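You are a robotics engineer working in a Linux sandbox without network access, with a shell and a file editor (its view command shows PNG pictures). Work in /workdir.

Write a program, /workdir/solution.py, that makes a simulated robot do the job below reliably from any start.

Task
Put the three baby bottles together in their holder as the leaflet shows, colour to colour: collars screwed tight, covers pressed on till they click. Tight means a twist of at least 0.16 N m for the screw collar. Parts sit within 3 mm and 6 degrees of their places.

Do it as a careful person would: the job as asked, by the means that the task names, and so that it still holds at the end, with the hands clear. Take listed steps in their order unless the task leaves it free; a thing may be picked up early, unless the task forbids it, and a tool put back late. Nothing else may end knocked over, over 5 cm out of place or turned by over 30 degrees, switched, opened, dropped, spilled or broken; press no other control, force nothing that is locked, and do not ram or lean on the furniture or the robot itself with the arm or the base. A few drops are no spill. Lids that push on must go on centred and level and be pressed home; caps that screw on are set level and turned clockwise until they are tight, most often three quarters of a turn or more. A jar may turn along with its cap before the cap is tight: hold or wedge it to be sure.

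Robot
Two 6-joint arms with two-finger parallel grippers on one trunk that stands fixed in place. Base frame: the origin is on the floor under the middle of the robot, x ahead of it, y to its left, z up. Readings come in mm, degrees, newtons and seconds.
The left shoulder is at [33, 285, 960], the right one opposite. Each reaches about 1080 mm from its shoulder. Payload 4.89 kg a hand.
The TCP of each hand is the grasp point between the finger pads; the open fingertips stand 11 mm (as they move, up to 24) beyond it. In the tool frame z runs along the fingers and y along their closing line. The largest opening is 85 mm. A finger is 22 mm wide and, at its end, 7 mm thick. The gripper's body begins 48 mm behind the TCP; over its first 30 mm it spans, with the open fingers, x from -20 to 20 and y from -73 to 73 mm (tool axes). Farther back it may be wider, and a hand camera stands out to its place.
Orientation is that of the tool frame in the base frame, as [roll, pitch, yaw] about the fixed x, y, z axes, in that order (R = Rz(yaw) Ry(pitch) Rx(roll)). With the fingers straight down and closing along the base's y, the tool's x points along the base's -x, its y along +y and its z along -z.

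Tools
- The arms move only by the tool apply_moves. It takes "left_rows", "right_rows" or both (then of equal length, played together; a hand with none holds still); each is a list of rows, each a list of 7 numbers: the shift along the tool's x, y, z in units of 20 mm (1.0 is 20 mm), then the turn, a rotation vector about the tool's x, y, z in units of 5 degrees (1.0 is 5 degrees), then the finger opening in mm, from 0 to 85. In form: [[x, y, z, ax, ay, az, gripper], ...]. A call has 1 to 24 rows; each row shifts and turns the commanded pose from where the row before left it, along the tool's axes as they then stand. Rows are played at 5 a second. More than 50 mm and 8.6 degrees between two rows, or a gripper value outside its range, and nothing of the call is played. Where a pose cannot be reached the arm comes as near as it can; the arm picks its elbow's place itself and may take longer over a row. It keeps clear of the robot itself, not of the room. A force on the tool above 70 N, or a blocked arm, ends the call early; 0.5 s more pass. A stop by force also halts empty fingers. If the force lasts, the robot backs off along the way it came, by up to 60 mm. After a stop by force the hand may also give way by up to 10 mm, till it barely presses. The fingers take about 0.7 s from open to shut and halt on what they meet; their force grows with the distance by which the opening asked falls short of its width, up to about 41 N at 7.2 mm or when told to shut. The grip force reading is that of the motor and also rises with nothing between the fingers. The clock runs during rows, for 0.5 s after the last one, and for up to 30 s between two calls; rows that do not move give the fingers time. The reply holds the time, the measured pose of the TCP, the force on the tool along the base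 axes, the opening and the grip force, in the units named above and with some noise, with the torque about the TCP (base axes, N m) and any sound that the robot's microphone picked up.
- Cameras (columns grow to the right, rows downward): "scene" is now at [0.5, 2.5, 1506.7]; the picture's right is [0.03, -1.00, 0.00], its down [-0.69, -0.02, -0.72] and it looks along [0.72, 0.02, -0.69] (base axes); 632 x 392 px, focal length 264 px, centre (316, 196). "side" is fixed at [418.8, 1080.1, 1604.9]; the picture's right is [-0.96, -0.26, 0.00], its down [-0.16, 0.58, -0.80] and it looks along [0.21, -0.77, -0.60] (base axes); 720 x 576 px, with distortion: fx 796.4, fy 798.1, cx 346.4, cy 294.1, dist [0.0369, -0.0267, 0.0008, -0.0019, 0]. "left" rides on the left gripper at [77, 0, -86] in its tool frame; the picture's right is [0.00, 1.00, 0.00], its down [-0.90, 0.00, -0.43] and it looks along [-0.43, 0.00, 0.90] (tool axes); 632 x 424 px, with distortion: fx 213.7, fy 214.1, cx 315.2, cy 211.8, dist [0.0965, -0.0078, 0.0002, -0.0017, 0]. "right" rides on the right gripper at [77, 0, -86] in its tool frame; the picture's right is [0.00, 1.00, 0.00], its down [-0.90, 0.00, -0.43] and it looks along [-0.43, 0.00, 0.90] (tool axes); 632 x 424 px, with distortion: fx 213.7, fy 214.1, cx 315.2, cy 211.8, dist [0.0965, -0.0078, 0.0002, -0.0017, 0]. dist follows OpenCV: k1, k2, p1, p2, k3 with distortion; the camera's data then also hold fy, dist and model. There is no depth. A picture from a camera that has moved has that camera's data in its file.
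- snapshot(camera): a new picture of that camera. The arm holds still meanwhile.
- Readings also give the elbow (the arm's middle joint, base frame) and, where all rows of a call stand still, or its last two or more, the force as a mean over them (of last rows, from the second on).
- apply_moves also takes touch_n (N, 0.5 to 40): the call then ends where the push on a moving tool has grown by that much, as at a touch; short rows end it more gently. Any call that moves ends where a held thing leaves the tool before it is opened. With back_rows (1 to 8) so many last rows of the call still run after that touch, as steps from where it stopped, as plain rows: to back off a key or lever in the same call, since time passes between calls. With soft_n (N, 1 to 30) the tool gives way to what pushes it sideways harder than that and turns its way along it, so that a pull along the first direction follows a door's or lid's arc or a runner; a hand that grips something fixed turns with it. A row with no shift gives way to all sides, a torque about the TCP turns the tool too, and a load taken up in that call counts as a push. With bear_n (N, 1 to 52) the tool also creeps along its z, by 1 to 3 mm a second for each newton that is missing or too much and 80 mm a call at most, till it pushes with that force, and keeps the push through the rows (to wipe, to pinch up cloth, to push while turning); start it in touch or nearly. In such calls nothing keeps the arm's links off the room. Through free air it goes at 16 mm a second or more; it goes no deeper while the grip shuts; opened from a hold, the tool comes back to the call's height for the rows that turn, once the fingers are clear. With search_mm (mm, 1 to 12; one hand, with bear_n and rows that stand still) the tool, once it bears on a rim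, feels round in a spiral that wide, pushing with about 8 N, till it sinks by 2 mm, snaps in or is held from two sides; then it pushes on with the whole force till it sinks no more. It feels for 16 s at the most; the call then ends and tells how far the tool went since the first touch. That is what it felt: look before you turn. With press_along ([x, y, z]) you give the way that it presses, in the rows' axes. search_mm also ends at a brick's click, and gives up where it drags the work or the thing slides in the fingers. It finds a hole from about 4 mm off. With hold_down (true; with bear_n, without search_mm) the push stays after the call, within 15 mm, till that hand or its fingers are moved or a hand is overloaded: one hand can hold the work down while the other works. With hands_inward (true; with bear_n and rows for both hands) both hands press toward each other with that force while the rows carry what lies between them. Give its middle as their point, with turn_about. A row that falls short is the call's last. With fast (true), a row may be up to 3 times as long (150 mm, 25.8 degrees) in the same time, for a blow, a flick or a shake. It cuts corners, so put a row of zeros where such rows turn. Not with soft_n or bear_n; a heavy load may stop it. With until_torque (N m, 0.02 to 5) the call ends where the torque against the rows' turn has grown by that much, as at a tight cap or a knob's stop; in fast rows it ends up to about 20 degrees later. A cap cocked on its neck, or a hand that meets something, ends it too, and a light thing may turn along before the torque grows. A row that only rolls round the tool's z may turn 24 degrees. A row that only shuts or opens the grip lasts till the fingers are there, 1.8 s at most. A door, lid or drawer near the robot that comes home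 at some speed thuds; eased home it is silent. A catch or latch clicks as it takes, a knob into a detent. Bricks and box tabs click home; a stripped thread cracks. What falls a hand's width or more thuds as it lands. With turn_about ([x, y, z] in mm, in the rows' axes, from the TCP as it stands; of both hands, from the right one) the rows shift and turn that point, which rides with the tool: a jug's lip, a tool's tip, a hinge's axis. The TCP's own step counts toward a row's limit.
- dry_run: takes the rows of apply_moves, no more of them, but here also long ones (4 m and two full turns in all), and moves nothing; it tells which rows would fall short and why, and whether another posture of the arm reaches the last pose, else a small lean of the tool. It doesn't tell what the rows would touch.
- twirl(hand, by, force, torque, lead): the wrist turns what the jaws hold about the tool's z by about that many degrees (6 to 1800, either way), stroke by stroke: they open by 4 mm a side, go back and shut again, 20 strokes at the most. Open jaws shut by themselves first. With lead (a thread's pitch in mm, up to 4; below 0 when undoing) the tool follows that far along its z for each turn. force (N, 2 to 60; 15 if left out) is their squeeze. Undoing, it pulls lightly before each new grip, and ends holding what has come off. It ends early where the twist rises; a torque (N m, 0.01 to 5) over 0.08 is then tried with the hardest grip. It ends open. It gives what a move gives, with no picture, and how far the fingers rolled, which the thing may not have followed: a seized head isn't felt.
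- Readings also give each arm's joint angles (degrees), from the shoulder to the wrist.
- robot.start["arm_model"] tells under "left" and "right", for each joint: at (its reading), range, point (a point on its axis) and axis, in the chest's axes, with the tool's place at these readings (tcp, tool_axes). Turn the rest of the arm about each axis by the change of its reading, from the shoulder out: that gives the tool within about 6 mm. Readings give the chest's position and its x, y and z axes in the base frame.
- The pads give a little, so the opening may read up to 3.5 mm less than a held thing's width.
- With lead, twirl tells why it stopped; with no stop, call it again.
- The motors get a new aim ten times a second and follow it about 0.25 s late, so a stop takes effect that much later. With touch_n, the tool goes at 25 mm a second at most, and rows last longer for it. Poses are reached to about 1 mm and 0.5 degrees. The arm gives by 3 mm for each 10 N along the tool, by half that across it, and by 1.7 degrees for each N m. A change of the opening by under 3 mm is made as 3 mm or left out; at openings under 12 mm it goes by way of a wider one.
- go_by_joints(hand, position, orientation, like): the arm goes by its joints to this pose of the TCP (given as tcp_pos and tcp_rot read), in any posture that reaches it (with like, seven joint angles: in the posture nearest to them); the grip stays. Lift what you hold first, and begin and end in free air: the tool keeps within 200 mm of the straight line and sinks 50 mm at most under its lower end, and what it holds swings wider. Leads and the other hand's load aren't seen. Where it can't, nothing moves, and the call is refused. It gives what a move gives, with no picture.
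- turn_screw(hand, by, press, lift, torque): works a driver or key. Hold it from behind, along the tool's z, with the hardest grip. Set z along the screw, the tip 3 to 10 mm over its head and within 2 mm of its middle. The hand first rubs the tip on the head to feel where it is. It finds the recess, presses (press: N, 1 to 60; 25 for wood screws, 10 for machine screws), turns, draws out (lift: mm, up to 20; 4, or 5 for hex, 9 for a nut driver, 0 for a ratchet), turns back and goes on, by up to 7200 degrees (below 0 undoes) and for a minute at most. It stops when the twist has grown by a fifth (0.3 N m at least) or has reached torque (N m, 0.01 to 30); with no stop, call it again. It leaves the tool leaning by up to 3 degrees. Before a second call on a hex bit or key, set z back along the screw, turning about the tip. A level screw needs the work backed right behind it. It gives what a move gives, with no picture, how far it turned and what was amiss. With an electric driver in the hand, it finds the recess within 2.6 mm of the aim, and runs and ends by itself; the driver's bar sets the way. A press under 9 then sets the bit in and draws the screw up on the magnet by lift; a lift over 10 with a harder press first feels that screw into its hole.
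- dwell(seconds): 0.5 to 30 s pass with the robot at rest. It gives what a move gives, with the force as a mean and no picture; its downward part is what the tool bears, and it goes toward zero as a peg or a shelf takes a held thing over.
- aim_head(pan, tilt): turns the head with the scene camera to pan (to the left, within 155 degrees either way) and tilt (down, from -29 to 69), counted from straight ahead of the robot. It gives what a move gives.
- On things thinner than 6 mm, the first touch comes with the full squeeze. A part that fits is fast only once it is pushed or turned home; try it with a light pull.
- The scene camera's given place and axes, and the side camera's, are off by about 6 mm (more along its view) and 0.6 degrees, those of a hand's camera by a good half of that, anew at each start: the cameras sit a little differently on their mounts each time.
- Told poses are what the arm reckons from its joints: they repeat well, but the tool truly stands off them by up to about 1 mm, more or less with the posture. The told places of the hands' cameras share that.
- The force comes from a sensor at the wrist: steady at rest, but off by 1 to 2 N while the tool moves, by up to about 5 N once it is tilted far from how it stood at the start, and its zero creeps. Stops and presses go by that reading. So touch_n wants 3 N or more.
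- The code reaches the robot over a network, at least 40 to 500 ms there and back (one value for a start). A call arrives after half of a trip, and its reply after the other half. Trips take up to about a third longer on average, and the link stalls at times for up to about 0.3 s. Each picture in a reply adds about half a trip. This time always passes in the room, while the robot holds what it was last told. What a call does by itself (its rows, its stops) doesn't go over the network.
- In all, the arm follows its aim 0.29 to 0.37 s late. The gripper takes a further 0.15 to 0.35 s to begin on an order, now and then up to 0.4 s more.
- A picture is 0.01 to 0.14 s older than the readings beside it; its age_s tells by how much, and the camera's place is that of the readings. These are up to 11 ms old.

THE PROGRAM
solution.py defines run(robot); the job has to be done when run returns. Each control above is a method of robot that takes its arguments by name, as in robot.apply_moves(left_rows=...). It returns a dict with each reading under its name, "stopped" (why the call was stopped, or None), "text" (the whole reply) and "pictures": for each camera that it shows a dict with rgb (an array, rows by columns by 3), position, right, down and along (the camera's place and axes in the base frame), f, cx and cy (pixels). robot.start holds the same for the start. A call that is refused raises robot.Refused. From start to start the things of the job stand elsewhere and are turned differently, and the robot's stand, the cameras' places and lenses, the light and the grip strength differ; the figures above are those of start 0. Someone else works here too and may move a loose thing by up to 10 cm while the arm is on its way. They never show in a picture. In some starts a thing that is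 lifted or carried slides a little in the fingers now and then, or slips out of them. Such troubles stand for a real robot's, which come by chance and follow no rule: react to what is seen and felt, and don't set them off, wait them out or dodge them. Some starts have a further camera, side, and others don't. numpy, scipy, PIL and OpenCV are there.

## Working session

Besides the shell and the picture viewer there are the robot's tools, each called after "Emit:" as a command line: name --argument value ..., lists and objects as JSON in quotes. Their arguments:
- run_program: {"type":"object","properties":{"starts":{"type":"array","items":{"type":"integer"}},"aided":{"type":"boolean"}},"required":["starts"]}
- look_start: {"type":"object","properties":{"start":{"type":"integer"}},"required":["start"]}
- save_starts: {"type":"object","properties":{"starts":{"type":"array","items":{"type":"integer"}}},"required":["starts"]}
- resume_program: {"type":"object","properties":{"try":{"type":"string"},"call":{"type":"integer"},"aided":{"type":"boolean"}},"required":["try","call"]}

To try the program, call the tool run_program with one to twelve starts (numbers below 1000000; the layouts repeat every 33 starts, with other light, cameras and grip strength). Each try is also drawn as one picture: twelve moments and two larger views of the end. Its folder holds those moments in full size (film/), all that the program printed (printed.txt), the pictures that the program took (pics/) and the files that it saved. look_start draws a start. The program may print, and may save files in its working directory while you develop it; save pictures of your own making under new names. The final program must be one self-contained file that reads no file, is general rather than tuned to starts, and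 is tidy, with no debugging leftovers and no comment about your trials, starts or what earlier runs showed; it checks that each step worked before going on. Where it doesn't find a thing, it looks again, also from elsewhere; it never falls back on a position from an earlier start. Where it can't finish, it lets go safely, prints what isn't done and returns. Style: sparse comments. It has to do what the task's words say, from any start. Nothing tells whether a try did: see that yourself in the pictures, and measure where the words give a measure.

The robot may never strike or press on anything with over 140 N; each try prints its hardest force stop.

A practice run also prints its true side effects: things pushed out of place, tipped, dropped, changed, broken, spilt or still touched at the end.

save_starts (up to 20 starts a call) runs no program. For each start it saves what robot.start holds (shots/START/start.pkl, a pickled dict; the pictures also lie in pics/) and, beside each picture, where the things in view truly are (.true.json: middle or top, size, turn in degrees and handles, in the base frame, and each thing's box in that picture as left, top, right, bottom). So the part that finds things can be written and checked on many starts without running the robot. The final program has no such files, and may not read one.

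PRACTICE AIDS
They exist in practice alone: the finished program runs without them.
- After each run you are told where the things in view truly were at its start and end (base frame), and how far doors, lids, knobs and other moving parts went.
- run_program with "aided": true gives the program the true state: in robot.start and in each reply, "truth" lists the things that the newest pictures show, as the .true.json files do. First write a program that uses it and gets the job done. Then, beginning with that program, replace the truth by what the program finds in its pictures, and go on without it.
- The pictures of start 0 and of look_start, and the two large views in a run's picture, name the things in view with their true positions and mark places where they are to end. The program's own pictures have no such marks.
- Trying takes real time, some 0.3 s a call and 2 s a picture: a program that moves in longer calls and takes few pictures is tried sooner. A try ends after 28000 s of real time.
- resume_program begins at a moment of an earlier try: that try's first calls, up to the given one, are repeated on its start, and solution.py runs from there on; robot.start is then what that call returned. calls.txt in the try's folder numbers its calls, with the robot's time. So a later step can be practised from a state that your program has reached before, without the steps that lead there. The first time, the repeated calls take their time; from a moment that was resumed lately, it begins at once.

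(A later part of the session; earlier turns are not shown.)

```bash
cd /workdir && cat sm.py; cat parts/p3_view.py parts/p4_fit.py
```

```text
import sys,glob,re
for d in sorted(glob.glob(f'/workdir/runs/{sys.argv[1]}_start*'),key=lambda d:int(d.split('start')[1])):
    try: T=open(d+'/trace.txt').read().split('\n')
    except FileNotFoundError: print(d,'no trace'); continue
    print('==',d.split('/')[-1],T[-2][:50])
    out=[]
    for l in T:
        if re.search('MISHAP|CRASH|search|aside|drag|thud|crack|nudge',l):
            k=re.sub(r'^ *[\d.]+ c\d+ +','',l)[:110]
            if out and out[-1][1]==k: out[-1][2]+=1
            else: out.append([' '.join(l.split()[:2]),k,1])
    for a,k,n in out[:int(sys.argv[2]) if len(sys.argv)>2 else 10]: print('  ',a,k,f'x{n}' if n>1 else '')

# ---------------------------------------------------------------- pictures

WOOD_TINT = np.array([0.18, 0.0, -0.35])


def ramp(x, low, high):
    return np.clip((x - low) / (high - low), 0, 1)


class Camera:
    """What is learnt about one camera: how it sits on its mount, and its colour cast."""

    def __init__(self):
        self.mount = np.zeros(6)
        self.gain = np.ones(3, np.float32)


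class View:
    def __init__(self, picture, camera, tool=None, width=None):
        self.camera = camera
        self.told_eye = np.array(picture['position'], float)
        self.told_axes = Rotation.from_matrix([picture['right'], picture['down'], picture['along']]).as_matrix()
        self.focal = np.array([picture['f'], picture.get('fy', picture['f'])])
        self.middle = np.array([picture['cx'], picture['cy']])
        self.dist = np.array(picture.get('dist', np.zeros(5)), float)
        self.raw = cv2.GaussianBlur(np.asarray(picture['rgb'], np.float32), (0, 0), 0.7)
        self.size = np.array(self.raw.shape[1::-1])
        self.sway = np.zeros(6)
        self.tool, self.width, self.maps = tool, width, {}
        self.aim()
        self.clear = np.ones(self.raw.shape[:2], np.uint8)
        if tool is not None:
            self.mask_hand(width)

    def aim(self):
        error = self.camera.mount + self.sway
        self.eye = self.told_eye + error[:3] @ self.told_axes
        self.axes = turn(error[3:]).T @ self.told_axes

    def project(self, points, slopes=False):
        c = (points - self.eye) @ self.axes.T
        depth = np.maximum(c[:, 2:], 1e-3)
        xy = np.clip(c[:, :2] / depth, -1.9, 1.9)
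        k1, k2, p1, p2, _ = self.dist
        r2 = (xy * xy).sum(1, keepdims=True)
        scale = 1 + r2 * (k1 + k2 * r2) + 2 * (xy @ [p2, p1])[:, None]
        pixel = (xy * scale + r2 * [p2, p1]) * self.focal + self.middle
        pixel[c[:, 2] < 15] = -999
        if not slopes:
            return pixel
        bend = scale[..., None] * np.eye(2) + (2 * k1 + 4 * k2 * r2)[..., None] * xy[:, :, None] * xy[:, None]
        bend *= self.focal[:, None] / depth[..., None]
        return pixel, np.concatenate([bend, -bend @ xy[..., None]], 2), c

    def mask_hand(self, width):
        place, axes = self.tool
        for outline, half in finger_links(width):
            pixels = self.project(place + np.array([(x, y, z) for y, z in outline for x in (-half, half)]) @ axes.T)
            cv2.fillConvexPoly(self.clear, cv2.convexHull(np.int32(pixels[pixels[:, 0] > -999])), 0)
        self.clear[int(self.project((place + axes @ [20, 0, -50])[None])[0, 1]):] = 0
        self.clear = cv2.erode(self.clear, np.ones((13, 13), np.uint8))

    def inside(self, pixel, margin=1):
        return ((pixel >= margin) & (pixel < self.size - 1 - margin)).all(1)

    def at(self, image, pixel):
        p = np.clip(pixel + 0.5, 0, self.size - 1).astype(int)
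        return image[p[:, 1], p[:, 0]]

    def sees(self, pixel):
        return self.inside(pixel) & (self.at(self.clear, pixel) > 0)

    def sees_held(self, pixel, points):
        x, y, _ = ((points - self.tool[0]) @ self.tool[1]).T
        return self.sees(pixel) | self.inside(pixel, 3) & ((abs(y) < self.width / 2 - 1) | (x > 13))

    def map(self, name):
        """How much each pixel looks like the named material, from 0 to 255."""
        if not self.maps:
            self.maps = {key: np.uint8(255 * like + 0.5) for key, like in materials(self.raw * self.camera.gain).items()}
        return self.maps[name]

    def like(self, names, pixel):
        column, row = np.clip(pixel + 0.5, 0, self.size - 1).astype(int).T
        return np.array([self.map(name)[row, column] for name in names]) / np.float32(255)


def materials(rgb):
    hue, saturation, value = cv2.split(cv2.cvtColor(rgb + 2, cv2.COLOR_RGB2HSV))
    lit = ramp(value, 10, 24)

    def tone(middle, spread, dull, vivid):
        return ramp(abs((hue - middle + 180) % 360 - 180), spread + 8, spread) * ramp(saturation, dull, vivid) * lit

    r, g, b = cv2.split(np.log(cv2.GaussianBlur(rgb, (0, 0), 0.8) + 2))
    warmth = r - g - 0.45 * (g - b)
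    yellow = tone(51, 10, 0.3, 0.42) * ramp(warmth, -0.09, -0.17)
    cloth = np.maximum(tone(20, 6, 0.56, 0.66), tone(280, 22, 0.15, 0.25))
    blue = tone(214, 14, 0.25, 0.35) * ramp(b - g, 0.19, 0.29)
    beige = tone(42, 10, 0.14, 0.22) * (1 - yellow) * (1 - cloth)
    glare = tone(46, 8, 0.18, 0.3) * ramp(warmth, 0.0, -0.05) * ramp(value, 160, 205)
    rubber = beige * ramp(warmth, 0.005, -0.03)
    mat = tone(200, 22, 0.05, 0.12) * (1 - blue)
    glass = ramp(saturation, 0.22, 0.12) * lit
    return dict(green=tone(128, 28, 0.16, 0.3), pink=tone(340, 16, 0.16, 0.3), yellow=yellow, blue=blue, beige=beige,
                rubber=rubber, mat=mat, glass=glass, cloth=cloth, paper=ramp(saturation, 0.38, 0.26) * lit,
                glaring=np.maximum(yellow, glare), background=np.minimum(0.4 + 0.6 * (beige - rubber + mat) - 0.25 * glass, 1))


def balance(views):
    """Sets the camera's colour gains so that the table's wood has its usual tint."""
    spots = np.stack(np.meshgrid(np.arange(500, 1000, 8.0), np.arange(-600, 700, 8.0), TABLE), -1).reshape(-1, 3)
    tints = []
    for view in views:
        pixel = view.project(spots)
        rgb = view.at(view.raw, pixel[view.sees(pixel)]) + 2
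        tint = np.log(rgb / rgb[:, 1:2])
        tints.append(tint[(abs(tint - WOOD_TINT) < 0.18).all(1) & (rgb[:, 0] > 60) & (rgb[:, 0] < 245)])
    views[0].camera.gain = np.float32(np.exp(WOOD_TINT - np.median(np.vstack(tints), 0)))
    for view in views:
        view.maps = {}


# ---------------------------------------------------------------- fitting shapes to pictures

FREE = np.array([6.0, 6.0, 6.0, 12.0, 12.0, 12.0])
STANDING = np.array([6.0, 6.0, 0.05, 0.05, 0.05, 0.05])
NUDGED = np.array([2.0, 2.0, 0.7, 2.0, 2.0, 3.0])
HELD = np.array([4.0, 1.0, 4.0, 0.3, 8.0, 0.3])
SLIDING = np.array([6.0, 6.0, 0.3, 0.05, 0.05, 3.0])
HEART = dict(ring=9, peg=33, bottle=45, vent=68, teat=14, collar=10, cover=23)


class Thing:
    """A part: foot is the middle of its underside, axis points from there to its top."""

    def __init__(self, kind, colour, foot, axis=UP):
        self.kind, self.colour = kind, colour
        self.foot, self.axis = np.array(foot, float), np.array(axis, float)
        self.shape = SHAPES[kind]
        self.score = self.seen = 0.0

    @property
    def middle(self):
        return self.foot + self.axis * self.shape.top / 2

    @property
    def heart(self):
        """The middle of the part's bulk."""
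        return self.foot + self.axis * HEART[self.kind]

    @property
    def tilt(self):
        return angle_between(self.axis, UP)

    @property
    def lowest(self):
        r, z = self.shape.corner.T
        return self.foot[2] + (z * self.axis[2] - r * np.hypot(*self.axis[:2])).min()

    def copy(self):
        return Thing(self.kind, self.colour, self.foot, self.axis)

    def move(self, change, pivot):
        rotation = turn(change[3:])
        self.foot, self.axis = pivot + change[:3] + rotation @ (self.foot - pivot), rotation @ self.axis

    def skin(self, spacing, lift=0.0):
        return self.foot + self.shape.skin(spacing, lift) @ frame_about(self.axis).T

    def layers(self):
        if self.kind == 'bottle':
            return [(SHAPES['band'], self.colour, 1.0), (self.shape, 'glass', 0.5)]
        return [(self.shape, self.colour, 1.0)]

    def hides(self, points, eye, shape=None):
        frame = frame_about(self.axis)
        way = unit(points - eye)
        size = self.shape.reach[-1] / 2
        along = way @ (self.middle - eye)
        near = (norm(eye + way * along[:, None] - self.middle, axis=1) < size) & (along < norm(points - eye, axis=1) + size)
        hidden = np.zeros(len(points), bool)
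        if near.any():
            start = eye + way[near] * np.minimum(along + size, norm(points - eye, axis=1))[near, None]
            hidden[near] = (shape or self.shape).blocks((start - self.foot) @ frame, -way[near] @ frame)
        return hidden


def expected_edges(view, thing, others=(), held=False):
    """Where the thing's edges should show: for each layer, its material and weight, then arrays over the edge points."""
    frame = frame_about(thing.axis)
    if held and thing.kind == 'teat':
        frame = frame_with(thing.axis, view.tool[1][:, 1]) * [1, min((view.width + 0.7) / 28, 1), 1]  # the grip flattens it
    per_pixel = norm(thing.middle - view.eye) / view.focal[0]
    for shape, material, trust in thing.layers():
        points, tangent, outward, outline = shape.edges(np.linalg.solve(frame, view.eye - thing.foot), 3.0 * per_pixel)
        points = thing.foot + points @ frame.T
        pixel, slopes, c = view.project(points, True)
        keep = view.sees_held(pixel, points) if held else view.sees(pixel)
        for other in others:
            if other is not thing and keep.any():
                keep[keep] = ~other.hides(points[keep], view.eye)
        if keep.sum() < 4:
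            continue
        to_camera = (view.axes @ frame).T
        run = unit(np.einsum('nij,nj->ni', slopes[keep], tangent[keep] @ to_camera))
        across = run[:, ::-1] * [1, -1]
        slope = np.einsum('ni,nij->nj', across, slopes[keep])
        side = np.where((slope * (outward[keep] @ to_camera)).sum(1) < 0, -1, 1)[:, None]
        yield material, trust, points[keep], c[keep], pixel[keep], slopes[keep], across * side, slope * side, outline[keep]


def slide(things, views, reach, others=(), tool=None):
    """Shifts the things, over the table or between the tool's pads, to where their outlines best enclose their colours."""
    steps = np.arange(-reach, reach + 1, 2.0)
    shifts = np.stack(np.meshgrid(steps, steps), -1).reshape(-1, 2) @ (np.eye(3)[:2] if tool is None else tool.T[::2])
    worth = np.zeros(len(shifts))
    for view, thing in itertools.product(views, things):
        for material, trust, _, _, pixel, slopes, across, _, outline in expected_edges(view, thing, others, tool is not None):
            moved = pixel[outline, None] + np.einsum('nij,mj->nmi', slopes[outline], shifts @ view.axes.T)
            for side in (-1, 1):
                looks = view.like(['rubber' if material == 'beige' else material], (moved + 2 * side * across[outline, None]).reshape(-1, 2))
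                worth -= side * trust * looks.reshape(-1, len(shifts)).sum(0)
    for thing in things:
        thing.foot = thing.foot + shifts[np.argmax(worth - 0.01 * norm(shifts, axis=1))]


def sample(image, pixels):
    return cv2.remap(image, pixels, None, cv2.INTER_LINEAR, borderMode=cv2.BORDER_REPLICATE)


def match_edges(view, thing, span, others=(), held=False):
    """Pairs the thing's expected edges with edges in the picture, at most span mm across them."""
    per_pixel = norm(thing.middle - view.eye) / view.focal[0]
    found = []
    for material, trust, points, c, pixel, _, across, slope, outline in expected_edges(view, thing, others, held):
        reach = float(np.clip(span / per_pixel, 1.5, 14))
        offsets = np.arange(-np.ceil(reach) - 2, np.ceil(reach) + 2.1, 0.5)
        lines = np.float32(pixel[:, None] + across[:, None] * offsets[:, None])
        aside = np.float32(across[:, None, ::-1] * [0.8, -0.8])
        colour = sample(view.raw, lines - aside) + sample(view.raw, lines + aside)
        like = sample(view.map('glaring' if material == 'yellow' else material), lines) / np.float32(255)
        change = norm(colour[:, 2:] - colour[:, :-2], axis=2)
        level = norm(colour, axis=2).mean(1, keepdims=True) + 60
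        here, before, after = change[:, 3:-3], change[:, 2:-4], change[:, 4:-2]
        inner, outer, offsets = np.maximum(like[:, :-8], like[:, 1:-7]), like[:, 8:], offsets[4:-4]
        strength = ramp(here / level, 0.008, 0.05) * ((here >= before) & (here > after)) * (0.1 + 0.9 * inner)
        if material in COLOURS + ('blue',):
            strength *= np.where(outline[:, None], 1 - 0.7 * outer, 0.5)
        best = np.argmax(strength * (1 + np.sqrt(here / level) * 3) * np.exp(-0.5 * (offsets / reach) ** 2), 1)
        n = np.arange(len(best))
        a, b, d = before[n, best], here[n, best], after[n, best]
        offset = offsets[best] + np.clip(0.25 * (d - a) / np.maximum(2 * b - a - d, 1e-6), -0.25, 0.25)
        found.append((points, c, slope, offset, strength[n, best] * trust, np.where(outline, 1.0, 0.5) * trust))
        if DEV is not None: DEV.append((view, thing, None, pixel, across, slope, offset, strength[n, best] * trust))  # DEV
    return [np.concatenate(column) for column in zip(*found)]


DEV = None  # DEV


def motion_rows(match, view, pivot):
    """How the matched edges move in the picture as their thing shifts, and turns about the pivot."""
    slope = match[2] @ view.axes
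    return np.hstack([slope, np.radians(np.cross(match[0] - pivot, slope))])


def edge_weights(match, left, scale):
    return match[4] / (1 + (left / scale) ** 2) ** 2


def fit(things, views, spans, slack, others=(), tool=None):
    """Moves the things as one body onto their edges in the views and returns the share of edges found.

    slack: how far they may plausibly shift along and turn about the base's axes, or the tool's if they are held.
    """
    axes = np.kron(np.eye(2), np.eye(3) if tool is None else tool)
    stiffness = axes / np.square(slack) @ axes.T
    total, score, seen = np.zeros(6), 0.0, 0.0
    for span in spans:
        pivot = np.mean([thing.heart for thing in things], 0)
        matches = [(view, match_edges(view, thing, span, others, tool is not None)) for view in views for thing in things]
        matches = [(view, match) for view, match in matches if match]
        if not matches:
            break
        rows = np.vstack([motion_rows(match, view, pivot) for view, match in matches])
        match = [np.concatenate(column) for column in zip(*[match for _, match in matches])]
        change = np.zeros(6)
        for narrow in (1, 2, 4):
            weight = edge_weights(match, match[3] - rows @ change, np.maximum(span * norm(match[2], axis=1) / narrow, 1.0)) / 2
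            change = np.linalg.solve(rows.T * weight @ rows + stiffness, rows.T @ (weight * match[3]) - stiffness @ total)
        for thing in things:
            thing.move(change, pivot)
        total += change
        seen = match[5].sum()
        score = edge_weights(match, match[3] - rows @ change, 1.5).sum() / max(seen, 20)
    for thing in things:
        thing.score, thing.seen = score, seen
    return score


def coloured(thing, points, eye):
    """Which of the points lie behind the thing's coloured part."""
    if thing.kind == 'bottle':
        return thing.hides(points, eye, SHAPES['band']) & ~thing.hides(points, eye, SHAPES['shoulder'])
    return thing.hides(points, eye)


def fit_held(part, view):
    """Where the part lies between the pads; it may have slid down or swung since it was where it is thought to be."""
    place, axes = view.tool
    sight = frame_about(unit(part.heart - view.eye))
    steps = np.arange(-0.6, 0.6, 0.018)
    screen = view.eye + 400 * np.stack(np.broadcast_arrays(steps[:, None], steps, 1), -1).reshape(-1, 3) @ sight.T
    pixel = view.project(screen)
    like = view.like([dict(beige='rubber').get(part.colour, part.colour)], pixel)[0]
    worth = (like - 0.5 * view.sees(pixel)) * view.inside(pixel)
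    worth /= max(coloured(part, screen, view.eye).sum(), 100)
    down, trials = -way_out(axes), []
    for drop, swing in [(0, 0)] + list(itertools.product((0, 11, 22), (0, -12, 12, -25, 25))):
        trial = part.copy()
        trial.move(np.append(down * drop, axes[:, 1] * swing), place + axes[:, 2] * 14)
        if trials:
            slide([trial], [view], 6, tool=axes)
        fit([trial], [view], (4, 3, 2, 1.5), HELD, tool=axes)
        shift = trial.heart - part.heart
        unlikely = norm(shift) / 300 + norm(shift - down * max(shift @ down, 0)) / 100 + angle_between(trial.axis, part.axis) / 200
        trials.append((worth[coloured(trial, screen, view.eye)].sum() + trial.score * np.sqrt(trial.seen) / 10 - unlikely, trial))
    best = max(trials, key=lambda trial: trial[0])[1]
    if norm(best.heart - part.heart) < 4.5 and angle_between(best.axis, part.axis) < 6:  # within the picture's own error
        best.foot, best.axis = (best.foot + part.foot) / 2, unit(best.axis + part.axis)
    return best


def adjust(things, slacks, views, spans):
    """Fits the things, the cameras' mounts and each view's small sway together."""
    cameras = list({id(view.camera): view.camera for view in views}.values())
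    stiffness = np.concatenate(slacks + [[4, 4, 4, 0.5, 0.5, 0.5]] * len(cameras) + [[0.3, 0.3, 0.3, 0.06, 0.06, 0.06]] * len(views)) ** -2.0
    total = np.concatenate([np.zeros(6 * len(things))] + [c.mount for c in cameras] + [v.sway for v in views])
    of_thing, of_camera, of_view = np.split(np.arange(len(total)).reshape(-1, 6), [len(things), len(things) + len(cameras)])
    for span in spans:
        blocks = []
        for (k, view), (n, thing) in itertools.product(enumerate(views), enumerate(things)):
            match = view.inside(view.project(thing.middle[None]))[0] and match_edges(view, thing, span)
            if match:
                own = -np.hstack([match[2], np.radians(np.cross(match[1], match[2]))])
                columns = np.concatenate([of_thing[n], of_camera[cameras.index(view.camera)], of_view[k]])
                blocks.append((columns, np.hstack([motion_rows(match, view, thing.heart), own, own]), match))
        change = np.zeros(len(total))
        for narrow in (1, 2, 4):
            information, pull = np.diag(stiffness), -stiffness * total
            for columns, rows, match in blocks:
                scale = np.maximum(span * norm(match[2], axis=1) / narrow, 1.0)
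                weight = edge_weights(match, match[3] - rows @ change[columns], scale) / 2
                information[np.ix_(columns, columns)] += rows.T * weight @ rows
                pull[columns] += rows.T @ (weight * match[3])
            change = np.linalg.solve(information, pull)
        total += change
        for thing, columns in zip(things, of_thing):
            thing.move(change[columns], thing.heart)
        for camera, columns in zip(cameras, of_camera):
            camera.mount = total[columns]
        for view, columns in zip(views, of_view):
            view.sway = total[columns]
            view.aim()
```

```bash
cd /workdir && python sm.py 023 6; python sm.py 024 6; grep -h "turned" runs/02[34]_start*/trace.txt | cut -c1-140 | awk '{print}' | sed -n 1,24p; grep -h "TEXT" runs/02[34]_start*/trace.txt | sed 's/^ *[0-9.]* c[0-9]* *//' | sed 's/[0-9.]\+/N/g' | cut -c1-150 | sort | uniq -c | sort -rn | head -20
```

```text
== 023_start1 1061.8 c542 END real 727.99 cpu 76.70
   282.0 c141 TEXT heard: thud stop4 the held thing left the tool; the commanded pose is now the measured one 
   283.6 c142 MISHAP the vent slipped out of the fingers 
   295.1 c150 search 1 [<blue vent [ 838.  -327.2  753.7] t77 s0.73>] 
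   412.0 c213 TEXT heard: thud stop6 the held thing left the tool; the commanded pose is now the measured one 
   413.6 c214 MISHAP the teat slipped out of the fingers 
   550.7 c285 search 1 [<beige teat [714.4 -74.4 756.7] t99 s0.86>] 
== 023_start4  990.1 c459 END real 679.40 cpu 79.10
   202.0 c90 plan aside <blue vent [ 696.9 -277.7  761.1] t77 s0.77> right -75 1.47 0.57 <blue vent [ 604.  -474.   753.7]  
   276.7 c118 search 1 [<blue vent [ 604.  -475.2  753.4] t77 s0.75>] 
== 023_start7 1243.0 c587 END real 832.27 cpu 102.40
   44.8 c26 drag [-31.2  18.    0. ] right 0.77 
   110.5 c46 plan aside <pink bottle [979.1 198.2 766.4] t90 s0.61> left 75 2.68 1.11 <pink bottle [666.  158.  766.9] t90  
   185.9 c78 search 1 [<pink bottle [658.  163.2 764.8] t90 s0.59>] 
   316.1 c146 plan aside <blue vent [983.3 -20.  773.1] t127 s0.72> right 90 4.16 1.00 <blue vent [ 666.  -434.   753.7] t77 
   384.9 c174 search 1 [] 
   434.7 c200 search hunt [] 
== 023_start12 1096.5 c463 END real 700.25 cpu 64.13
   163.0 c59 TEXT heard: thud stop8 the held thing left the tool; the commanded pose is now the measured one 
   165.0 c60 MISHAP the bottle slipped out of the fingers 
   184.0 c69 search 1 [<yellow bottle [859.5 552.5 765. ] t91 s0.71>] 
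== 023_start13  975.9 c463 END real 641.03 cpu 65.58
== 023_start14  950.9 c432 END real 619.38 cpu 60.75
== 024_start15 1064.3 c481 END real 726.54 cpu 65.22
   286.6 c122 MISHAP the vent slipped out of the fingers 
   783.1 c349 TEXT heard: thud stop9 the held thing left the tool; the commanded pose is now the measured one 
   785.0 c350 MISHAP the collar slipped out of the fingers 
   802.5 c358 search 1 [<yellow collar [ 724.7 -189.4  758.8] t1 s0.71>] 
== 024_start16  936.4 c436 END real 650.01 cpu 59.63
== 024_start17  952.0 c483 END real 722.18 cpu 65.84
   413.5 c208 plan aside <beige teat [ 802.8 -192.8  767.8] t0 s1.09> right -15 7.60 1.09 <beige teat [ 676.  -124.   768.8] 
   469.9 c237 search 1 [<beige teat [ 676.1 -125.4  768.1] t1 s1.06>] 
   810.3 c404 search 1 [<green cover [897.9 246.4 763.5] t1 s0.64>] 
   810.3 c404 MISHAP a cover has been moved 
== 024_start18 1255.4 c530 END real 819.02 cpu 82.65
   53.6 c26 drag [-24.2  14.    0. ] left 0.77 
   204.5 c77 search 1 [<yellow bottle [959.6  52.2 765.5] t91 s0.72>] 
   204.5 c77 plan aside <yellow bottle [959.6  52.2 765.5] t91 s0.72> left 75 17.84 3.05 <yellow bottle [ 652.  -246.   774 
   285.1 c106 search 1 [<yellow bottle [ 653.3 -238.   773.5] t90 s0.76>] 
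== 024_start19 1028.1 c460 END real 682.95 cpu 69.32
   216.4 c91 plan aside <blue vent [ 827.3 -285.3  757.7] t70 s0.81> right 75 0.77 0.63 <blue vent [ 780.  -480.   753.7] t 
   289.4 c120 search 1 [<blue vent [ 779.8 -482.4  753.8] t77 s0.80>] 
== 024_start36  930.2 c438 END real 642.23 cpu 57.76
 734.6 c371 turned [ 0.5  0.3 21.8] 319.66 False 48.40 [-0.7  0.8 10.6] [-0.05 -0.05  0.04]
 753.7 c380 turned [ 1.   0.8 33.9] 548.32 True 44.90 [-2.7  0.3  2.8] [-0.19  0.05 -0.03]
 812.8 c410 turned [ 0.6  0.  22.5] 319.51 False 49.10 [-1.8 -0.7 10.4] [0.01 0.05 0.04]
 833.5 c420 turned [ 1.8  0.1 34.1] 558.80 True 43.90 [-1.1 -0.6  3.5] [-0.02  0.05 -0.03]
 900.6 c452 turned [ 1.4  0.4 21.7] 319.45 False 49.10 [ 1.7 -0.5 10.8] [0.08 0.18 0.05]
 921.9 c463 turned [ 1.9 -0.6 34.8] 544.77 True 44.50 [-1.4 -0.2  4.6] [ 0.09  0.19 -0.03]
 688.8 c288 turned [ 0.4  0.2 21.5] 319.73 False 49.10 [-2.  -1.2 10.5] [0.02 0.04 0.04]
 713.3 c298 turned [ 2.  -1.5 34.5] 550.49 True 44.90 [-0.9 -1.   4.9] [ 0.04  0.08 -0.04]
 786.6 c329 turned [ 0.1 -0.2 21.6] 319.65 False 49.10 [-1.6 -0.6  9. ] [0.19 0.05 0.05]
 809.7 c337 turned [ 0.8 -0.5 33.6] 599.40 True 44.90 [-4.4 -0.7 36. ] [0.27 0.2  0.24]
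 887.5 c369 turned [ 0.   0.6 21.6] 319.70 False 48.40 [-1.8 -0.4  9.7] [-0.12 -0.07  0.04]
 913.8 c380 turned [ 1.7 -0.  35.1] 543.74 True 44.90 [-3.2 -0.7  5.9] [-0.17 -0.03 -0.04]
 617.4 c291 turned [ 0.8  0.  22.5] 319.58 False 49.20 [ 0.2  0.9 10.4] [-0.03  0.28  0.02]
 638.2 c300 turned [ 1.3 -0.6 33.2] 543.35 True 44.80 [-0.4  0.5  4.3] [ 0.    0.39 -0.07]
 705.8 c330 turned [ 0.3  1.  21.5] 320.03 False 48.80 [-0.4 -0.4 11. ] [-0.01  0.02  0.03]
 730.5 c341 turned [ 2.6  0.6 34. ] 562.16 True 44.00 [-1.9 -1.4  2.7] [ 0.07  0.14 -0.05]
 799.1 c371 turned [ 0.5 -0.1 21.9] 319.61 False 49.20 [ 1.9  0.5 10.9] [0.08 0.32 0.03]
 822.5 c382 turned [ 1.6 -0.4 33.3] 540.51 True 44.40 [-1.   0.5  3.5] [-0.03  0.26 -0.02]
 574.6 c257 turned [ 0.2  0.  21.9] 319.89 False 48.70 [ 1.1 -1.6 11.1] [0.   0.03 0.02]
 598.3 c267 turned [ 1.7 -0.5 34.3] 556.11 True 44.30 [ 0.3 -0.5  3.9] [-0.02  0.22 -0.02]
 664.9 c298 turned [ 0.6  0.2 21.6] 319.52 False 49.10 [ 0.9  0.  10.2] [ 0.   -0.03  0.05]
 690.1 c309 turned [ 2.3 -0.2 34.1] 562.97 True 44.70 [-1.1 -1.6  3.7] [-0.1   0.18 -0.04]
 755.4 c338 turned [ 0.   0.6 21. ] 319.71 False 49.10 [ 0.2 -0.8  9.4] [-0.06  0.03  0.04]
 780.7 c349 turned [ 1.4 -0.1 34. ] 568.91 True 44.30 [-0.6 -1.1  4.4] [ 0.02  0.14 -0.03]
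     36 TEXT heard: snap
     35 TEXT stopN the torque grew by the amount asked; the commanded pose is now the measured one
      4 TEXT heard: thud stopN the held thing left the tool; the commanded pose is now the measured one
      1 TEXT stopN the held thing left the tool; the commanded pose is now the measured one
```

```bash
cd /workdir && cat parts/p5_find.py
```

```text
# ---------------------------------------------------------------- finding things

WORK_AREA = np.array([[410.0, -660.0], [1090.0, 780.0]])
CELL = 5.0
RESTING_TILTS = dict(ring={0: 1}, bottle={0: 1, 90: 24, 180: 1}, vent={0: 1, 76: 24, 127: 18, 180: 1},
                     teat={0: 1, 18: 8, 112: 12}, collar={0: 1, 16: 6, 90: 6, 180: 1},
                     cover={0: 1, 14: 6, 93: 12, 180: 1})
SURE = dict(ring=0.55, bottle=0.55, vent=0.6, teat=0.85, collar=0.6, cover=0.7)


def votes(views, names, axes):
    """For each material, how well the views agree that it fills each cell of a grid."""
    grid = np.stack(np.meshgrid(*map(np.float32, axes), indexing='ij'), -1)
    shares = []
    for cells in np.array_split(grid.reshape(-1, 3), grid.size // 150000 + 1):
        agree, judged = np.zeros((2, len(names), len(cells)), np.float32)
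        for view in views:
            pixel = view.project(cells)
            trust = np.float32(np.clip(330 / norm(cells - view.eye, axis=1), 0, 1) ** 2) * view.sees(pixel)
            *looks, against = view.like(names + ['background'], pixel)
            agree += trust * looks
            judged += trust * np.maximum(looks, against)
        shares.append(agree / (judged + 0.04 * len(views) + 0.1))
    return dict(zip(names, np.hstack(shares).reshape(-1, *grid.shape[:3])))


def nearest_views(views, thing, count=5):
    usable = [v for v in views if v.sees(v.project(thing.middle[None]))[0]]
    return sorted(usable, key=lambda v: norm(v.eye - thing.middle))[:count]


class Table:
    """Height maps of what stays put: mats, pegs, cloths and the leaflet."""
    CORNER, STEP, SIZE = np.array([360.0, -780.0]), 2.0, (470, 850)
    MAT_SIZE, LEAFLET_WIDTH, LEAFLET_TOP, LEAFLET_LEAN = (320, 260), 420, 1012, 0.42

    def __init__(self, views):
        axes = [c + np.arange(n) * self.STEP for c, n in zip(self.CORNER, self.SIZE)]
        self.spots = np.stack(np.meshgrid(*axes, indexing='ij'), -1)
        share = votes(views, ['mat', 'paper', 'beige', 'cloth'], [axes[0][::2], axes[1][::2], [MAT - 3]])
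        share = {name: cv2.resize(s[..., 0], self.SIZE[::-1]) for name, s in share.items()}
        self.ground = np.full(self.SIZE, TABLE, np.float32)
        self.pegs = []
        for _ in range(2):
            middle, yaw = self.rectangle(share['mat'] * (self.ground == TABLE), self.MAT_SIZE)
            self.ground[self.covered(middle, yaw, self.MAT_SIZE)] = MAT
            pegs = [Thing('peg', 'mat', np.append(middle, MAT) + turn(UP * yaw) @ [110, y, 0]) for y in (-86, 0, 86)]
            for peg in pegs:
                fit([peg], nearest_views(views, peg), (7, 4, 2), STANDING)
            self.pegs = max(self.pegs, pegs, key=lambda row: sum(peg.score for peg in row))

        behind_mats = self.spots[self.ground == MAT, 0].max() + 20
        middle, yaw = self.rectangle(share['paper'] * (self.ground == TABLE), (60, self.LEAFLET_WIDTH), behind_mats)
        self.leaflet = middle, yaw  # DEV
        behind, aside = np.moveaxis((self.spots - middle) @ turn(UP * yaw)[:2, :2], -1, 0)
        board = np.minimum(TABLE + (behind + 33) / self.LEAFLET_LEAN, self.LEAFLET_TOP)
        board[abs(aside) > self.LEAFLET_WIDTH / 2 + 8] = 0
        cloth = ndimage.binary_closing(ndimage.binary_opening(share['cloth'] > 0.4, iterations=3), iterations=6)
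        self.heaps = np.where(cloth, TABLE + np.minimum(15 + 1.5 * self.STEP * ndimage.distance_transform_edt(cloth), 95), 0)
        self.fixed = np.float32(np.maximum.reduce([self.ground, board, self.heaps]))
        bare = ndimage.binary_opening(share['beige'] + share['mat'] > 0.55, iterations=4)
        rows, columns = (np.flatnonzero(p > 0.3 * p.max()) for p in (bare.sum(1), bare.sum(0)))
        top = np.zeros(self.SIZE, bool)
        top[max(rows[0], 1):rows[-1], max(columns[0], 1):columns[-1]] = True
        self.inland = ndimage.distance_transform_edt(top) * self.STEP

    def rectangle(self, share, size, behind=0):
        """Where a rectangle of that size best outlines a patch of the map."""
        reach = int(np.hypot(*size) / 2 / self.STEP) + 12
        grid = np.stack(np.mgrid[-reach:reach + 1, -reach:reach + 1], -1) * self.STEP
        found = []
        for yaw in np.arange(-20, 20.1, 1.0):
            local = grid @ turn(UP * yaw)[:2, :2]
            beyond = (abs(local) - np.divide(size, 2)).max(-1)
            kernel = -np.sign(beyond) * np.clip(1 - abs(beyond) / 20, 0, 1) * ~((behind > 0) & (local[..., 0] > size[0] / 2 - 20))
            response = cv2.filter2D(share, -1, np.float32(kernel), borderType=cv2.BORDER_CONSTANT)
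            response *= self.spots[..., 0] > behind
            found.append((response.max(), yaw, self.spots.reshape(-1, 2)[response.argmax()]))
        _, yaw, middle = max(found, key=lambda f: f[0])
        return middle, yaw

    def covered(self, middle, yaw, size):
        return (abs((self.spots - middle[:2]) @ turn(UP * yaw)[:2, :2]) <= np.divide(size, 2)).all(-1)

    @classmethod
    def cells(cls, points):
        return tuple(np.clip((points[..., k] - cls.CORNER[k]) / cls.STEP + 0.5, 0, cls.SIZE[k] - 1).astype(int) for k in (0, 1))

    def at(self, heights, points):
        return heights[self.cells(points)]


def resting_axes(kind):
    return [heading(azimuth, tilt) for tilt, count in RESTING_TILTS[kind].items() for azimuth in np.arange(count) * 360 / count]


def guesses(kind, colour, share, corner, places, table, raised):
    """The poses in which the part best covers cells of its colour, with none of that colour around it."""
    margin = 16
    padded = np.pad(share, margin)
    strides = np.array(padded.strides) // padded.itemsize
    seeds = np.argwhere(ndimage.uniform_filter(share, (3, 3, 3) if kind in ('vent', 'teat') else (11, 11, 3)) > 0.1)
    spots = corner + seeds * CELL
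    usable = (table.at(table.inland, spots) > 0) & (table.at(table.fixed, spots) < spots[:, 2] + 25)
    seeds, spots = seeds[usable], spots[usable]
    ground = np.full(len(seeds), PLATE) if kind == 'ring' else table.at(table.ground, spots)
    found = []
    shape, heart = SHAPES['band' if kind == 'bottle' else kind], HEART[kind]
    for axis in resting_axes(kind):
        lowest = spots[:, 2] + Thing(kind, colour, -axis * heart, axis).lowest
        rest = ground if abs(axis[2]) == 1 else TABLE + 3
        resting = (lowest > rest - 4) & (lowest < rest + 5 + raised)
        here = spots[resting]
        at = ((seeds[resting] + margin) @ strides)[:, None]
        inner, outer = (padded.ravel()[at + np.round((p - UP * heart) @ frame_about(axis).T / CELL).astype(int) @ strides].mean(1)
                        for p in (shape.skin(10, -2), shape.skin(14, 8)))
        worth = inner - 0.7 * outer
        for _ in range(places if len(here) else 0):
            best = np.argmax(worth)
            if worth[best] > 0.1:
                found.append((worth[best], here[best], axis))
            worth[norm(here - here[best], axis=1) < 22] = 0
    kept = []
    for worth, spot, axis in sorted(found, key=lambda f: -f[0]):
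        rivals = [k for k in kept if norm(k[1] - spot) < 22]
        new_place = not rivals and sum(k[3] for k in kept) < places
        new_way = 0 < len(rivals) < 3 and worth > 0.75 * rivals[0][0] and all(k[2] @ axis < 0.96 for k in rivals)
        if new_place or new_way or axis[2] == 1:
            kept.append((worth, spot, axis, new_place))
    return [Thing(kind, colour, spot - axis * heart, axis) for _, spot, axis, _ in kept]


def standing_bottles(views, colour, table, area):
    """Guesses from the near side of the band, which is all that shows of it from above."""
    spots = table.spots[::3, ::3].reshape(-1, 2)
    spots = spots[((spots > area[0]) & (spots < area[1])).all(1)]
    spots = np.column_stack([spots, table.at(table.ground, spots)])
    spots = spots[(table.at(table.inland, spots) > 0) & (table.at(table.fixed, spots) < MAT + 25)]
    worth = np.zeros(len(spots))
    for view in views:
        toward = unit((view.eye - spots) * [1, 1, 0])
        aside = toward[:, [1, 0, 2]] * [1, -1, 0]
        for out, side, height, sign in ((26, 0, 35, 1), (26, 0, 55, 1), (18, 18, 45, 1), (18, -18, 45, 1),
                                        (26, 0, 16, -1), (26, 0, 74, -1), (0, 34, 45, -1), (0, -34, 45, -1)):
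            pixel = view.project(spots + toward * out + aside * side + UP * height)
            worth += sign * view.like([colour], pixel)[0] * view.sees(pixel)
    found = []
    while len(found) < 4 and worth.max(initial=0) > 2:
        best = spots[np.argmax(worth)]
        found.append(Thing('bottle', colour, best))
        worth[norm(spots - best, axis=1) < 30] = 0
    return found


def plausible(thing, table):
    """From 0 to 1: whether the thing rests on the table or a mat in a way that it could stay in."""
    if thing.kind == 'ring':
        return 1.0
    corners = thing.shape.corner[thing.shape.convex]
    around = np.linspace(0, 2 * np.pi, 24, endpoint=False)
    rims = np.array([(r * np.cos(a), r * np.sin(a), z) for r, z in corners for a in around])
    points = np.vstack([thing.foot + rims @ frame_about(thing.axis).T, thing.skin(5)])
    gaps = [points[:, 2] - table.at(table.ground, points + [x, y, 0]) for x in (-3, 3) for y in (-3, 3)]
    gap = np.min(gaps, 0)
    touching = np.float32(points[gap < np.max(gaps, 0).min() + 2, :2])
    balance_point = thing.foot + thing.axis * dict(vent=62, teat=12).get(thing.kind, thing.shape.top / 2)
    overhang = -cv2.pointPolygonTest(cv2.convexHull(touching), tuple(balance_point[:2]), True)
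    sunk = ramp(TABLE - points[:, 2].min(), 3, 9)
    return float((1 - 0.25 * ramp(gap.min(), 3, 8)) * (1 - 0.25 * ramp(overhang, 3, 8)) * (1 - sunk))


def overlap(a, b):
    if norm(a.middle - b.middle) > 110:
        return False
    cores = [t.foot + np.outer(np.linspace(*dict(vent=(66, 78), bottle=(22, 86), cover=(18, 28)).get(t.kind, (10, 14)), 5), t.axis)
             for t in (a, b)]
    limit = 0.6 * sum(dict(vent=12, teat=14).get(t.kind, 25) for t in (a, b))
    return norm(cores[0][:, None] - cores[1], axis=2).min() < limit


def settle(thing, views, table, others):
    """Fits a rough guess to the views and scores it."""
    near = nearest_views(views, thing)
    slide([thing], near, 12)
    if fit([thing], near, (5, 3), [6, 6, 0.3, 1, 1, 1] if thing.axis[2] == 1 else FREE / 3, others) > 0.18:
        thing.score = fit([thing], near, (5, 3, 2), FREE, others) * plausible(thing, table)
    return thing


def polish(thing, views, table, others):
    """Tries the thing's other resting poses at the same place and keeps the best."""
    near = nearest_views(views, thing, 3)
    trials = []
    for axis in resting_axes(thing.kind) + [-thing.axis]:
        trial = Thing(thing.kind, thing.colour, thing.heart - axis * HEART[thing.kind], axis)
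        trial.foot[2] += (table.at(table.ground, thing.heart) if abs(axis[2]) == 1 else TABLE + 3) - trial.lowest
        slide([trial], near, 10)
        fit([trial], near, (4, 3), FREE / 3)
        trials.append(trial)
    best = sorted(trials, key=lambda t: -t.score)[:4]
    return max([thing] + [settle(t, views, table, others) for t in best], key=lambda t: t.score)


def find(views, wanted, table, known=(), area=WORK_AREA, raised=0, thorough=True):
    """Looks for the wanted (kind, colour) pairs on the table, away from the known things."""
    corner = np.append(area[0], TABLE + 2)
    names = {colour: 'rubber' if colour == 'beige' else colour for _, colour in wanted}
    share = votes(views, list(names.values()), [np.arange(a, b, CELL) for a, b in zip(corner, np.append(area[1], TABLE + 115))])
    candidates = []
    for kind, colour in sorted(set(wanted)):
        places = wanted.count((kind, colour)) + (6 if kind == 'teat' else 4)
        rough = guesses(kind, colour, share[names[colour]], corner, places, table, raised)
        if kind == 'bottle':
            rough += standing_bottles(views, colour, table, area)
        candidates += [settle(t, views, table, table.pegs) for t in rough if not any(overlap(t, other) for other in known)]
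    things, wanted = [], list(wanted)
    for thing in sorted(candidates, key=lambda t: -t.score / SURE[t.kind]):
        if (thing.kind, thing.colour) not in wanted or thing.score < 0.2 or any(overlap(thing, t) for t in things + list(known)):
            continue
        if thorough and thing.kind != 'ring' and (thing.score < SURE[thing.kind] or thing.tilt > 45):
            thing = polish(thing, views, table, table.pegs)
        if thing.score > (0.6 if thorough else 0.45) * SURE[thing.kind] and not any(overlap(thing, t) for t in things + list(known)):
            things.append(thing)
            wanted.remove((thing.kind, thing.colour))
    global CANDS; CANDS = candidates + things  # DEV
    return things


def calibrate(things, views, table, spans):
    """Refines the cameras' mounts on these things; those that stand flat give the height."""
    slacks = []
    for thing in things:
        height = PLATE if thing.kind == 'ring' else table.at(table.ground, thing.foot)
        ring = thing.foot + np.array([heading(a) for a in range(0, 360, 30)]) * (thing.shape.radius + 5)
        flat = thing.kind == 'ring' or thing.kind != 'vent' and thing.tilt < 9 and np.ptp(table.at(table.ground, ring)) == 0
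        if flat:
            thing.axis, thing.foot = UP, np.append(thing.middle[:2], height)
        slacks.append(STANDING if flat else FREE)
    adjust(things, slacks, views, spans)
```

```bash
cd /workdir && grep -v " stack \|CHECK" runs/024_start18/trace.txt | cut -c1-190 | sed -n 1,50p; echo; grep -v " stack \|CHECK" runs/023_start7/trace.txt | cut -c1-190 | awk '$1>300 && $1<500'
```

```text
  53.6 c26 survey 18 [[-2.2 -1.7 -6.4  0.1 -0.2  0.1] [ 2.8  1.1 -0.5  0.2 -0.1  0.1]]
  53.6 c26 drag [-24.2  14.    0. ] left 0.77
  97.0 c30    p12 holder pink ring s0.58/164 d [0.3 0.1 0. ] a0.0 
 106.2 c34 at part [-0.77 -0.21  0.22] None
 108.6 c35 gripped 57.60 [-0.3 -0.2  0. ]
 134.3 c47 plan <yellow bottle [900.  575.9 765.8] t90 s0.70> left -60 4.57 8.96 
 141.6 c50    p17 target yellow bottle s0.67/123 d [-1.   0.3 -0.2] a0.4 err [-0.   1.2 -0.5] tilt 91/90
 147.9 c52 at part [-0.19 -0.18  0.56] None
 150.3 c53 gripped 52.40 [ 0.3 -0.4  3.6]
 162.2 c58    p18 hold yellow bottle s0.10/150 d [-0.  -0.2  6. ] a1.3 err [ 12.3  -6.4 -68.9] tilt 2/17
 162.2 c58    p18 holder yellow ring s0.64/179 d [-0.5 -0.2 -0. ] a0.0 
 164.9 c60    p19 hold yellow bottle s0.10/148 d [-0.4  0.1  0.4] a0.1 err [ 14.8  -4.  -68.5] tilt 0/18
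 164.9 c60    p19 holder yellow ring s0.68/177 d [-0.3 -0.   0.1] a0.0 
 174.8 c64 lowered [-0.3  0.2 -4.1] None [ 1.6 -0.8 -2.7] 52.00
 183.8 c69    p20 holder yellow ring s0.64/62 d [ 0.4  0.3 -0.1] a0.0 
 183.8 c69    p20 placed yellow bottle s0.18/108 d [-1.2  0.  12.9] a1.4 err [-85.2  31.9  50.9] tilt 1/91
 204.5 c77    p24 placed yellow bottle s0.18/428 d [-0.6 -0.2 11.6] a1.1 err [-84.7  31.7  49.6] tilt 1/91
 204.5 c77 search 1 [<yellow bottle [959.6  52.2 765.5] t91 s0.72>]
 204.5 c77 plan aside <yellow bottle [959.6  52.2 765.5] t91 s0.72> left 75 17.84 3.05 <yellow bottle [ 652.  -246.   774.9] t90 s0.00>
 226.1 c80    p25 target yellow bottle s0.66/146 d [-0.3 -0.   0.1] a0.4 err [0.3 0.2 0.6] tilt 91/91
 235.4 c84 at part [ 0.03 -0.77 -0.05] None
 237.9 c85 gripped 50.00 [0.7 0.  0. ]
 247.9 c90    p26 hold yellow bottle s0.53/131 d [-5.   0.3  4.6] a1.9 err [ 4.5 -3.7 -2.4] tilt 88/90
 250.5 c92    p27 hold yellow bottle s0.53/132 d [ 0.   0.2 -0.1] a0.0 err [ 5.  -3.7 -2.7] tilt 90/92
 258.7 c95 laid [ 0.4 -0.5 -2.6] None [0.1 0.4 2.8] 50.00
 285.1 c106 search 1 [<yellow bottle [ 653.3 -238.   773.5] t90 s0.76>]
 285.1 c106 plan <yellow bottle [ 653.3 -238.   773.5] t90 s0.76> right -45 4.67 4.16 
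 302.1 c111    p32 target yellow bottle s0.73/122 d [ 0.5 -0.9 -0.1] a0.7 err [ 0.8 -1.   0.4] tilt 90/91
 311.4 c115 at part [ 0.42  0.3  -0.36] None
 313.9 c116 gripped 48.40 [ 1.7 -0.3  0.5]
 324.8 c121    p33 hold yellow bottle s0.49/151 d [0.1 0.1 0.9] a0.3 err [ 0.7 -0.1  1.5] tilt 0/1
 324.8 c121    p33 holder yellow ring s0.43/156 d [ 0.7 -0.2  0.1] a0.0 
 331.5 c123 lowered [-0.1  0.   1.9] stop15 touch [-0.5  1.5  0.4] 48.40
 338.1 c127    p34 holder yellow ring s0.42/63 d [-0.3 -0.5  0. ] a0.0 
 338.1 c127    p34 placed yellow bottle s0.69/90 d [ 1.1 -0.  -0.1] a0.2 err [ 1.5  0.3 -0.1] tilt 0/0
 338.1 c127    p34 holder yellow bottle s0.70/90 d [ 0.8 -0.1  0.1] a0.0 err [1.2 0.2 0.1] tilt 0/0
 338.1 c127 plan <pink bottle [922.6 279.8 800.2] t0 s0.70> left 0 2.55 0.70 
 351.6 c131    p35 target pink bottle s0.52/132 d [ 0.2 -0.3 -0.3] a0.3 err [ 0.8 -0.5  0.9] tilt 0/0
 360.9 c135 at part [-0.16  0.41 -0.17] None
 363.4 c136 gripped 48.00 [0.3 0.3 0.2]
 371.9 c141    p36 hold pink bottle s0.67/145 d [-0.2  0.3  0.8] a0.3 err [-0.1 -0.   0.4] tilt 0/0
 371.9 c141    p36 holder pink ring s0.70/90 d [-0.3  0.8 -0.1] a0.0 
 381.6 c145 lowered [-0.29  0.3   0.07] stop16 touch [0.1 0.4 0.7] 48.00
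 385.8 c148    p37 holder pink ring s0.66/82 d [-0.5 -0.5 -0.1] a0.0 
 385.8 c148    p37 placed pink bottle s0.63/131 d [ 0.2  0.5 -1. ] a0.1 err [ 0.3 -0.8 -1. ] tilt 0/0
 385.8 c148    p37 holder pink bottle s0.64/134 d [ 0.5  0.7 -0.2] a0.0 err [ 0.6 -0.6 -0.2] tilt 0/0
 385.8 c148 plan <green bottle [816.6 426.5 799. ] t0 s0.73> left 0 0.27 0.26 
 390.1 c150    p38 target green bottle s0.63/132 d [-0.4 -0.9 -0. ] a0.0 err [ 0.2 -0.4  0. ] tilt 0/0
 399.4 c154 at part [ 0.8  -0.5   0.21] None
 401.9 c155 gripped 49.20 [0.  0.3 0.1]

 316.1 c146    p36 placed pink bottle s0.43/330 d [ 0.  -0.4  2. ] a0.6 err [ 0.5 -1.6  2. ] tilt 1/0
 316.1 c146    p36 placed green bottle s0.52/284 d [-0.7 -0.2  1. ] a0.8 err [ 0.2 -1.6  1. ] tilt 1/0
 316.1 c146    p36 placed yellow bottle s0.40/328 d [ 0.1 -0.1  0.8] a1.1 err [ 0.3 -1.5  0.8] tilt 1/0
 316.1 c146 plan aside <blue vent [983.3 -20.  773.1] t127 s0.72> right 90 4.16 1.00 <blue vent [ 666.  -434.   753.7] t77 s0.00>
 340.2 c151    p37 target blue vent s0.79/150 d [-0.6  0.4 -0.3] a0.1 err [-0.2 -1.6  0.7] tilt 127/127
 348.0 c155 at part [ 0.02 -0.05 -0.19] None
 349.6 c156 gripped 8.10 [-1.  -0.1 -0.5]
 358.7 c161    p38 hold blue vent s0.83/122 d [ 0.1 -0.2 -0. ] a0.0 err [ 0.1 -1.1  0.2] tilt 77/77
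 364.2 c163 laid [ 0.4   0.22 -0.31] stop15 touch [0.3 0.5 1.1] 8.10
 384.9 c174 search 1 []
 434.7 c200 search hunt []
 434.7 c200 plan <blue vent [ 669.1 -431.3  753.6] t77 s0.81> left 30 6.34 2.74 
 455.2 c205    p55 target blue vent s0.88/78 d [-0.1 -0.2 -0.5] a0.6 err [ 0.1 -1.5  0.4] tilt 78/77
 462.9 c209 at part [-0.63  0.42 -0.07] None
 464.6 c210 gripped 19.50 [ 1.3  0.8 -0.8]
 474.0 c215    p56 hold blue vent s0.80/39 d [-0.5 -0.2  0.2] a0.1 err [ 0.4 -0.1 -0.4] tilt 0/1
 474.0 c215    p56 holder lost yellow bottle s0.21/66 d [ 1.3  1.  -0. ] a0.0 err [ 1.4 -0.5 -0. ] tilt 0/0
```

```bash
cd /workdir && cat show.py | head -50; python show.py 024_start18 17:none 18:hold 19:none 20:none
```

```text
import dev; from dev import *
# show.py run pic[:tag[:zoom]] ...
L,P=run_log(sys.argv[1]); ims=[]
for a in sys.argv[2:]:
    i,*r=a.split(':'); i=int(i); v=run_view(P,i); tag=r[0] if r else ''
    fits=[l for l in L if l[0]=='fit' and l[3]==i and (tag in ('','all') or l[2]==tag)]
    if tag in ('','all','none'):
        T=[Thing(*t) for l in fits if l[2] not in ('stack','hold') for t in l[4]] if tag!='none' else []
        im=draw(v,T,1) if T else np.ascontiguousarray(v.pic['rgb'][:,:,::-1])
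        if tag=='all': im[v.clear==0]=im[v.clear==0]//2+np.uint8([0,60,0])
        ims.append(cv2.resize(im,(632,424)))
    else:
        T=[Thing(*t) for t in fits[-1][4]]; pad=float(r[1]) if len(r)>1 else 1.3
        im=crop(v,T[-1],424,tag=='hold',pad,T); ims.append(cv2.copyMakeBorder(im,0,0,104,104,0))
sheet(ims,min(2,len(ims)))
```

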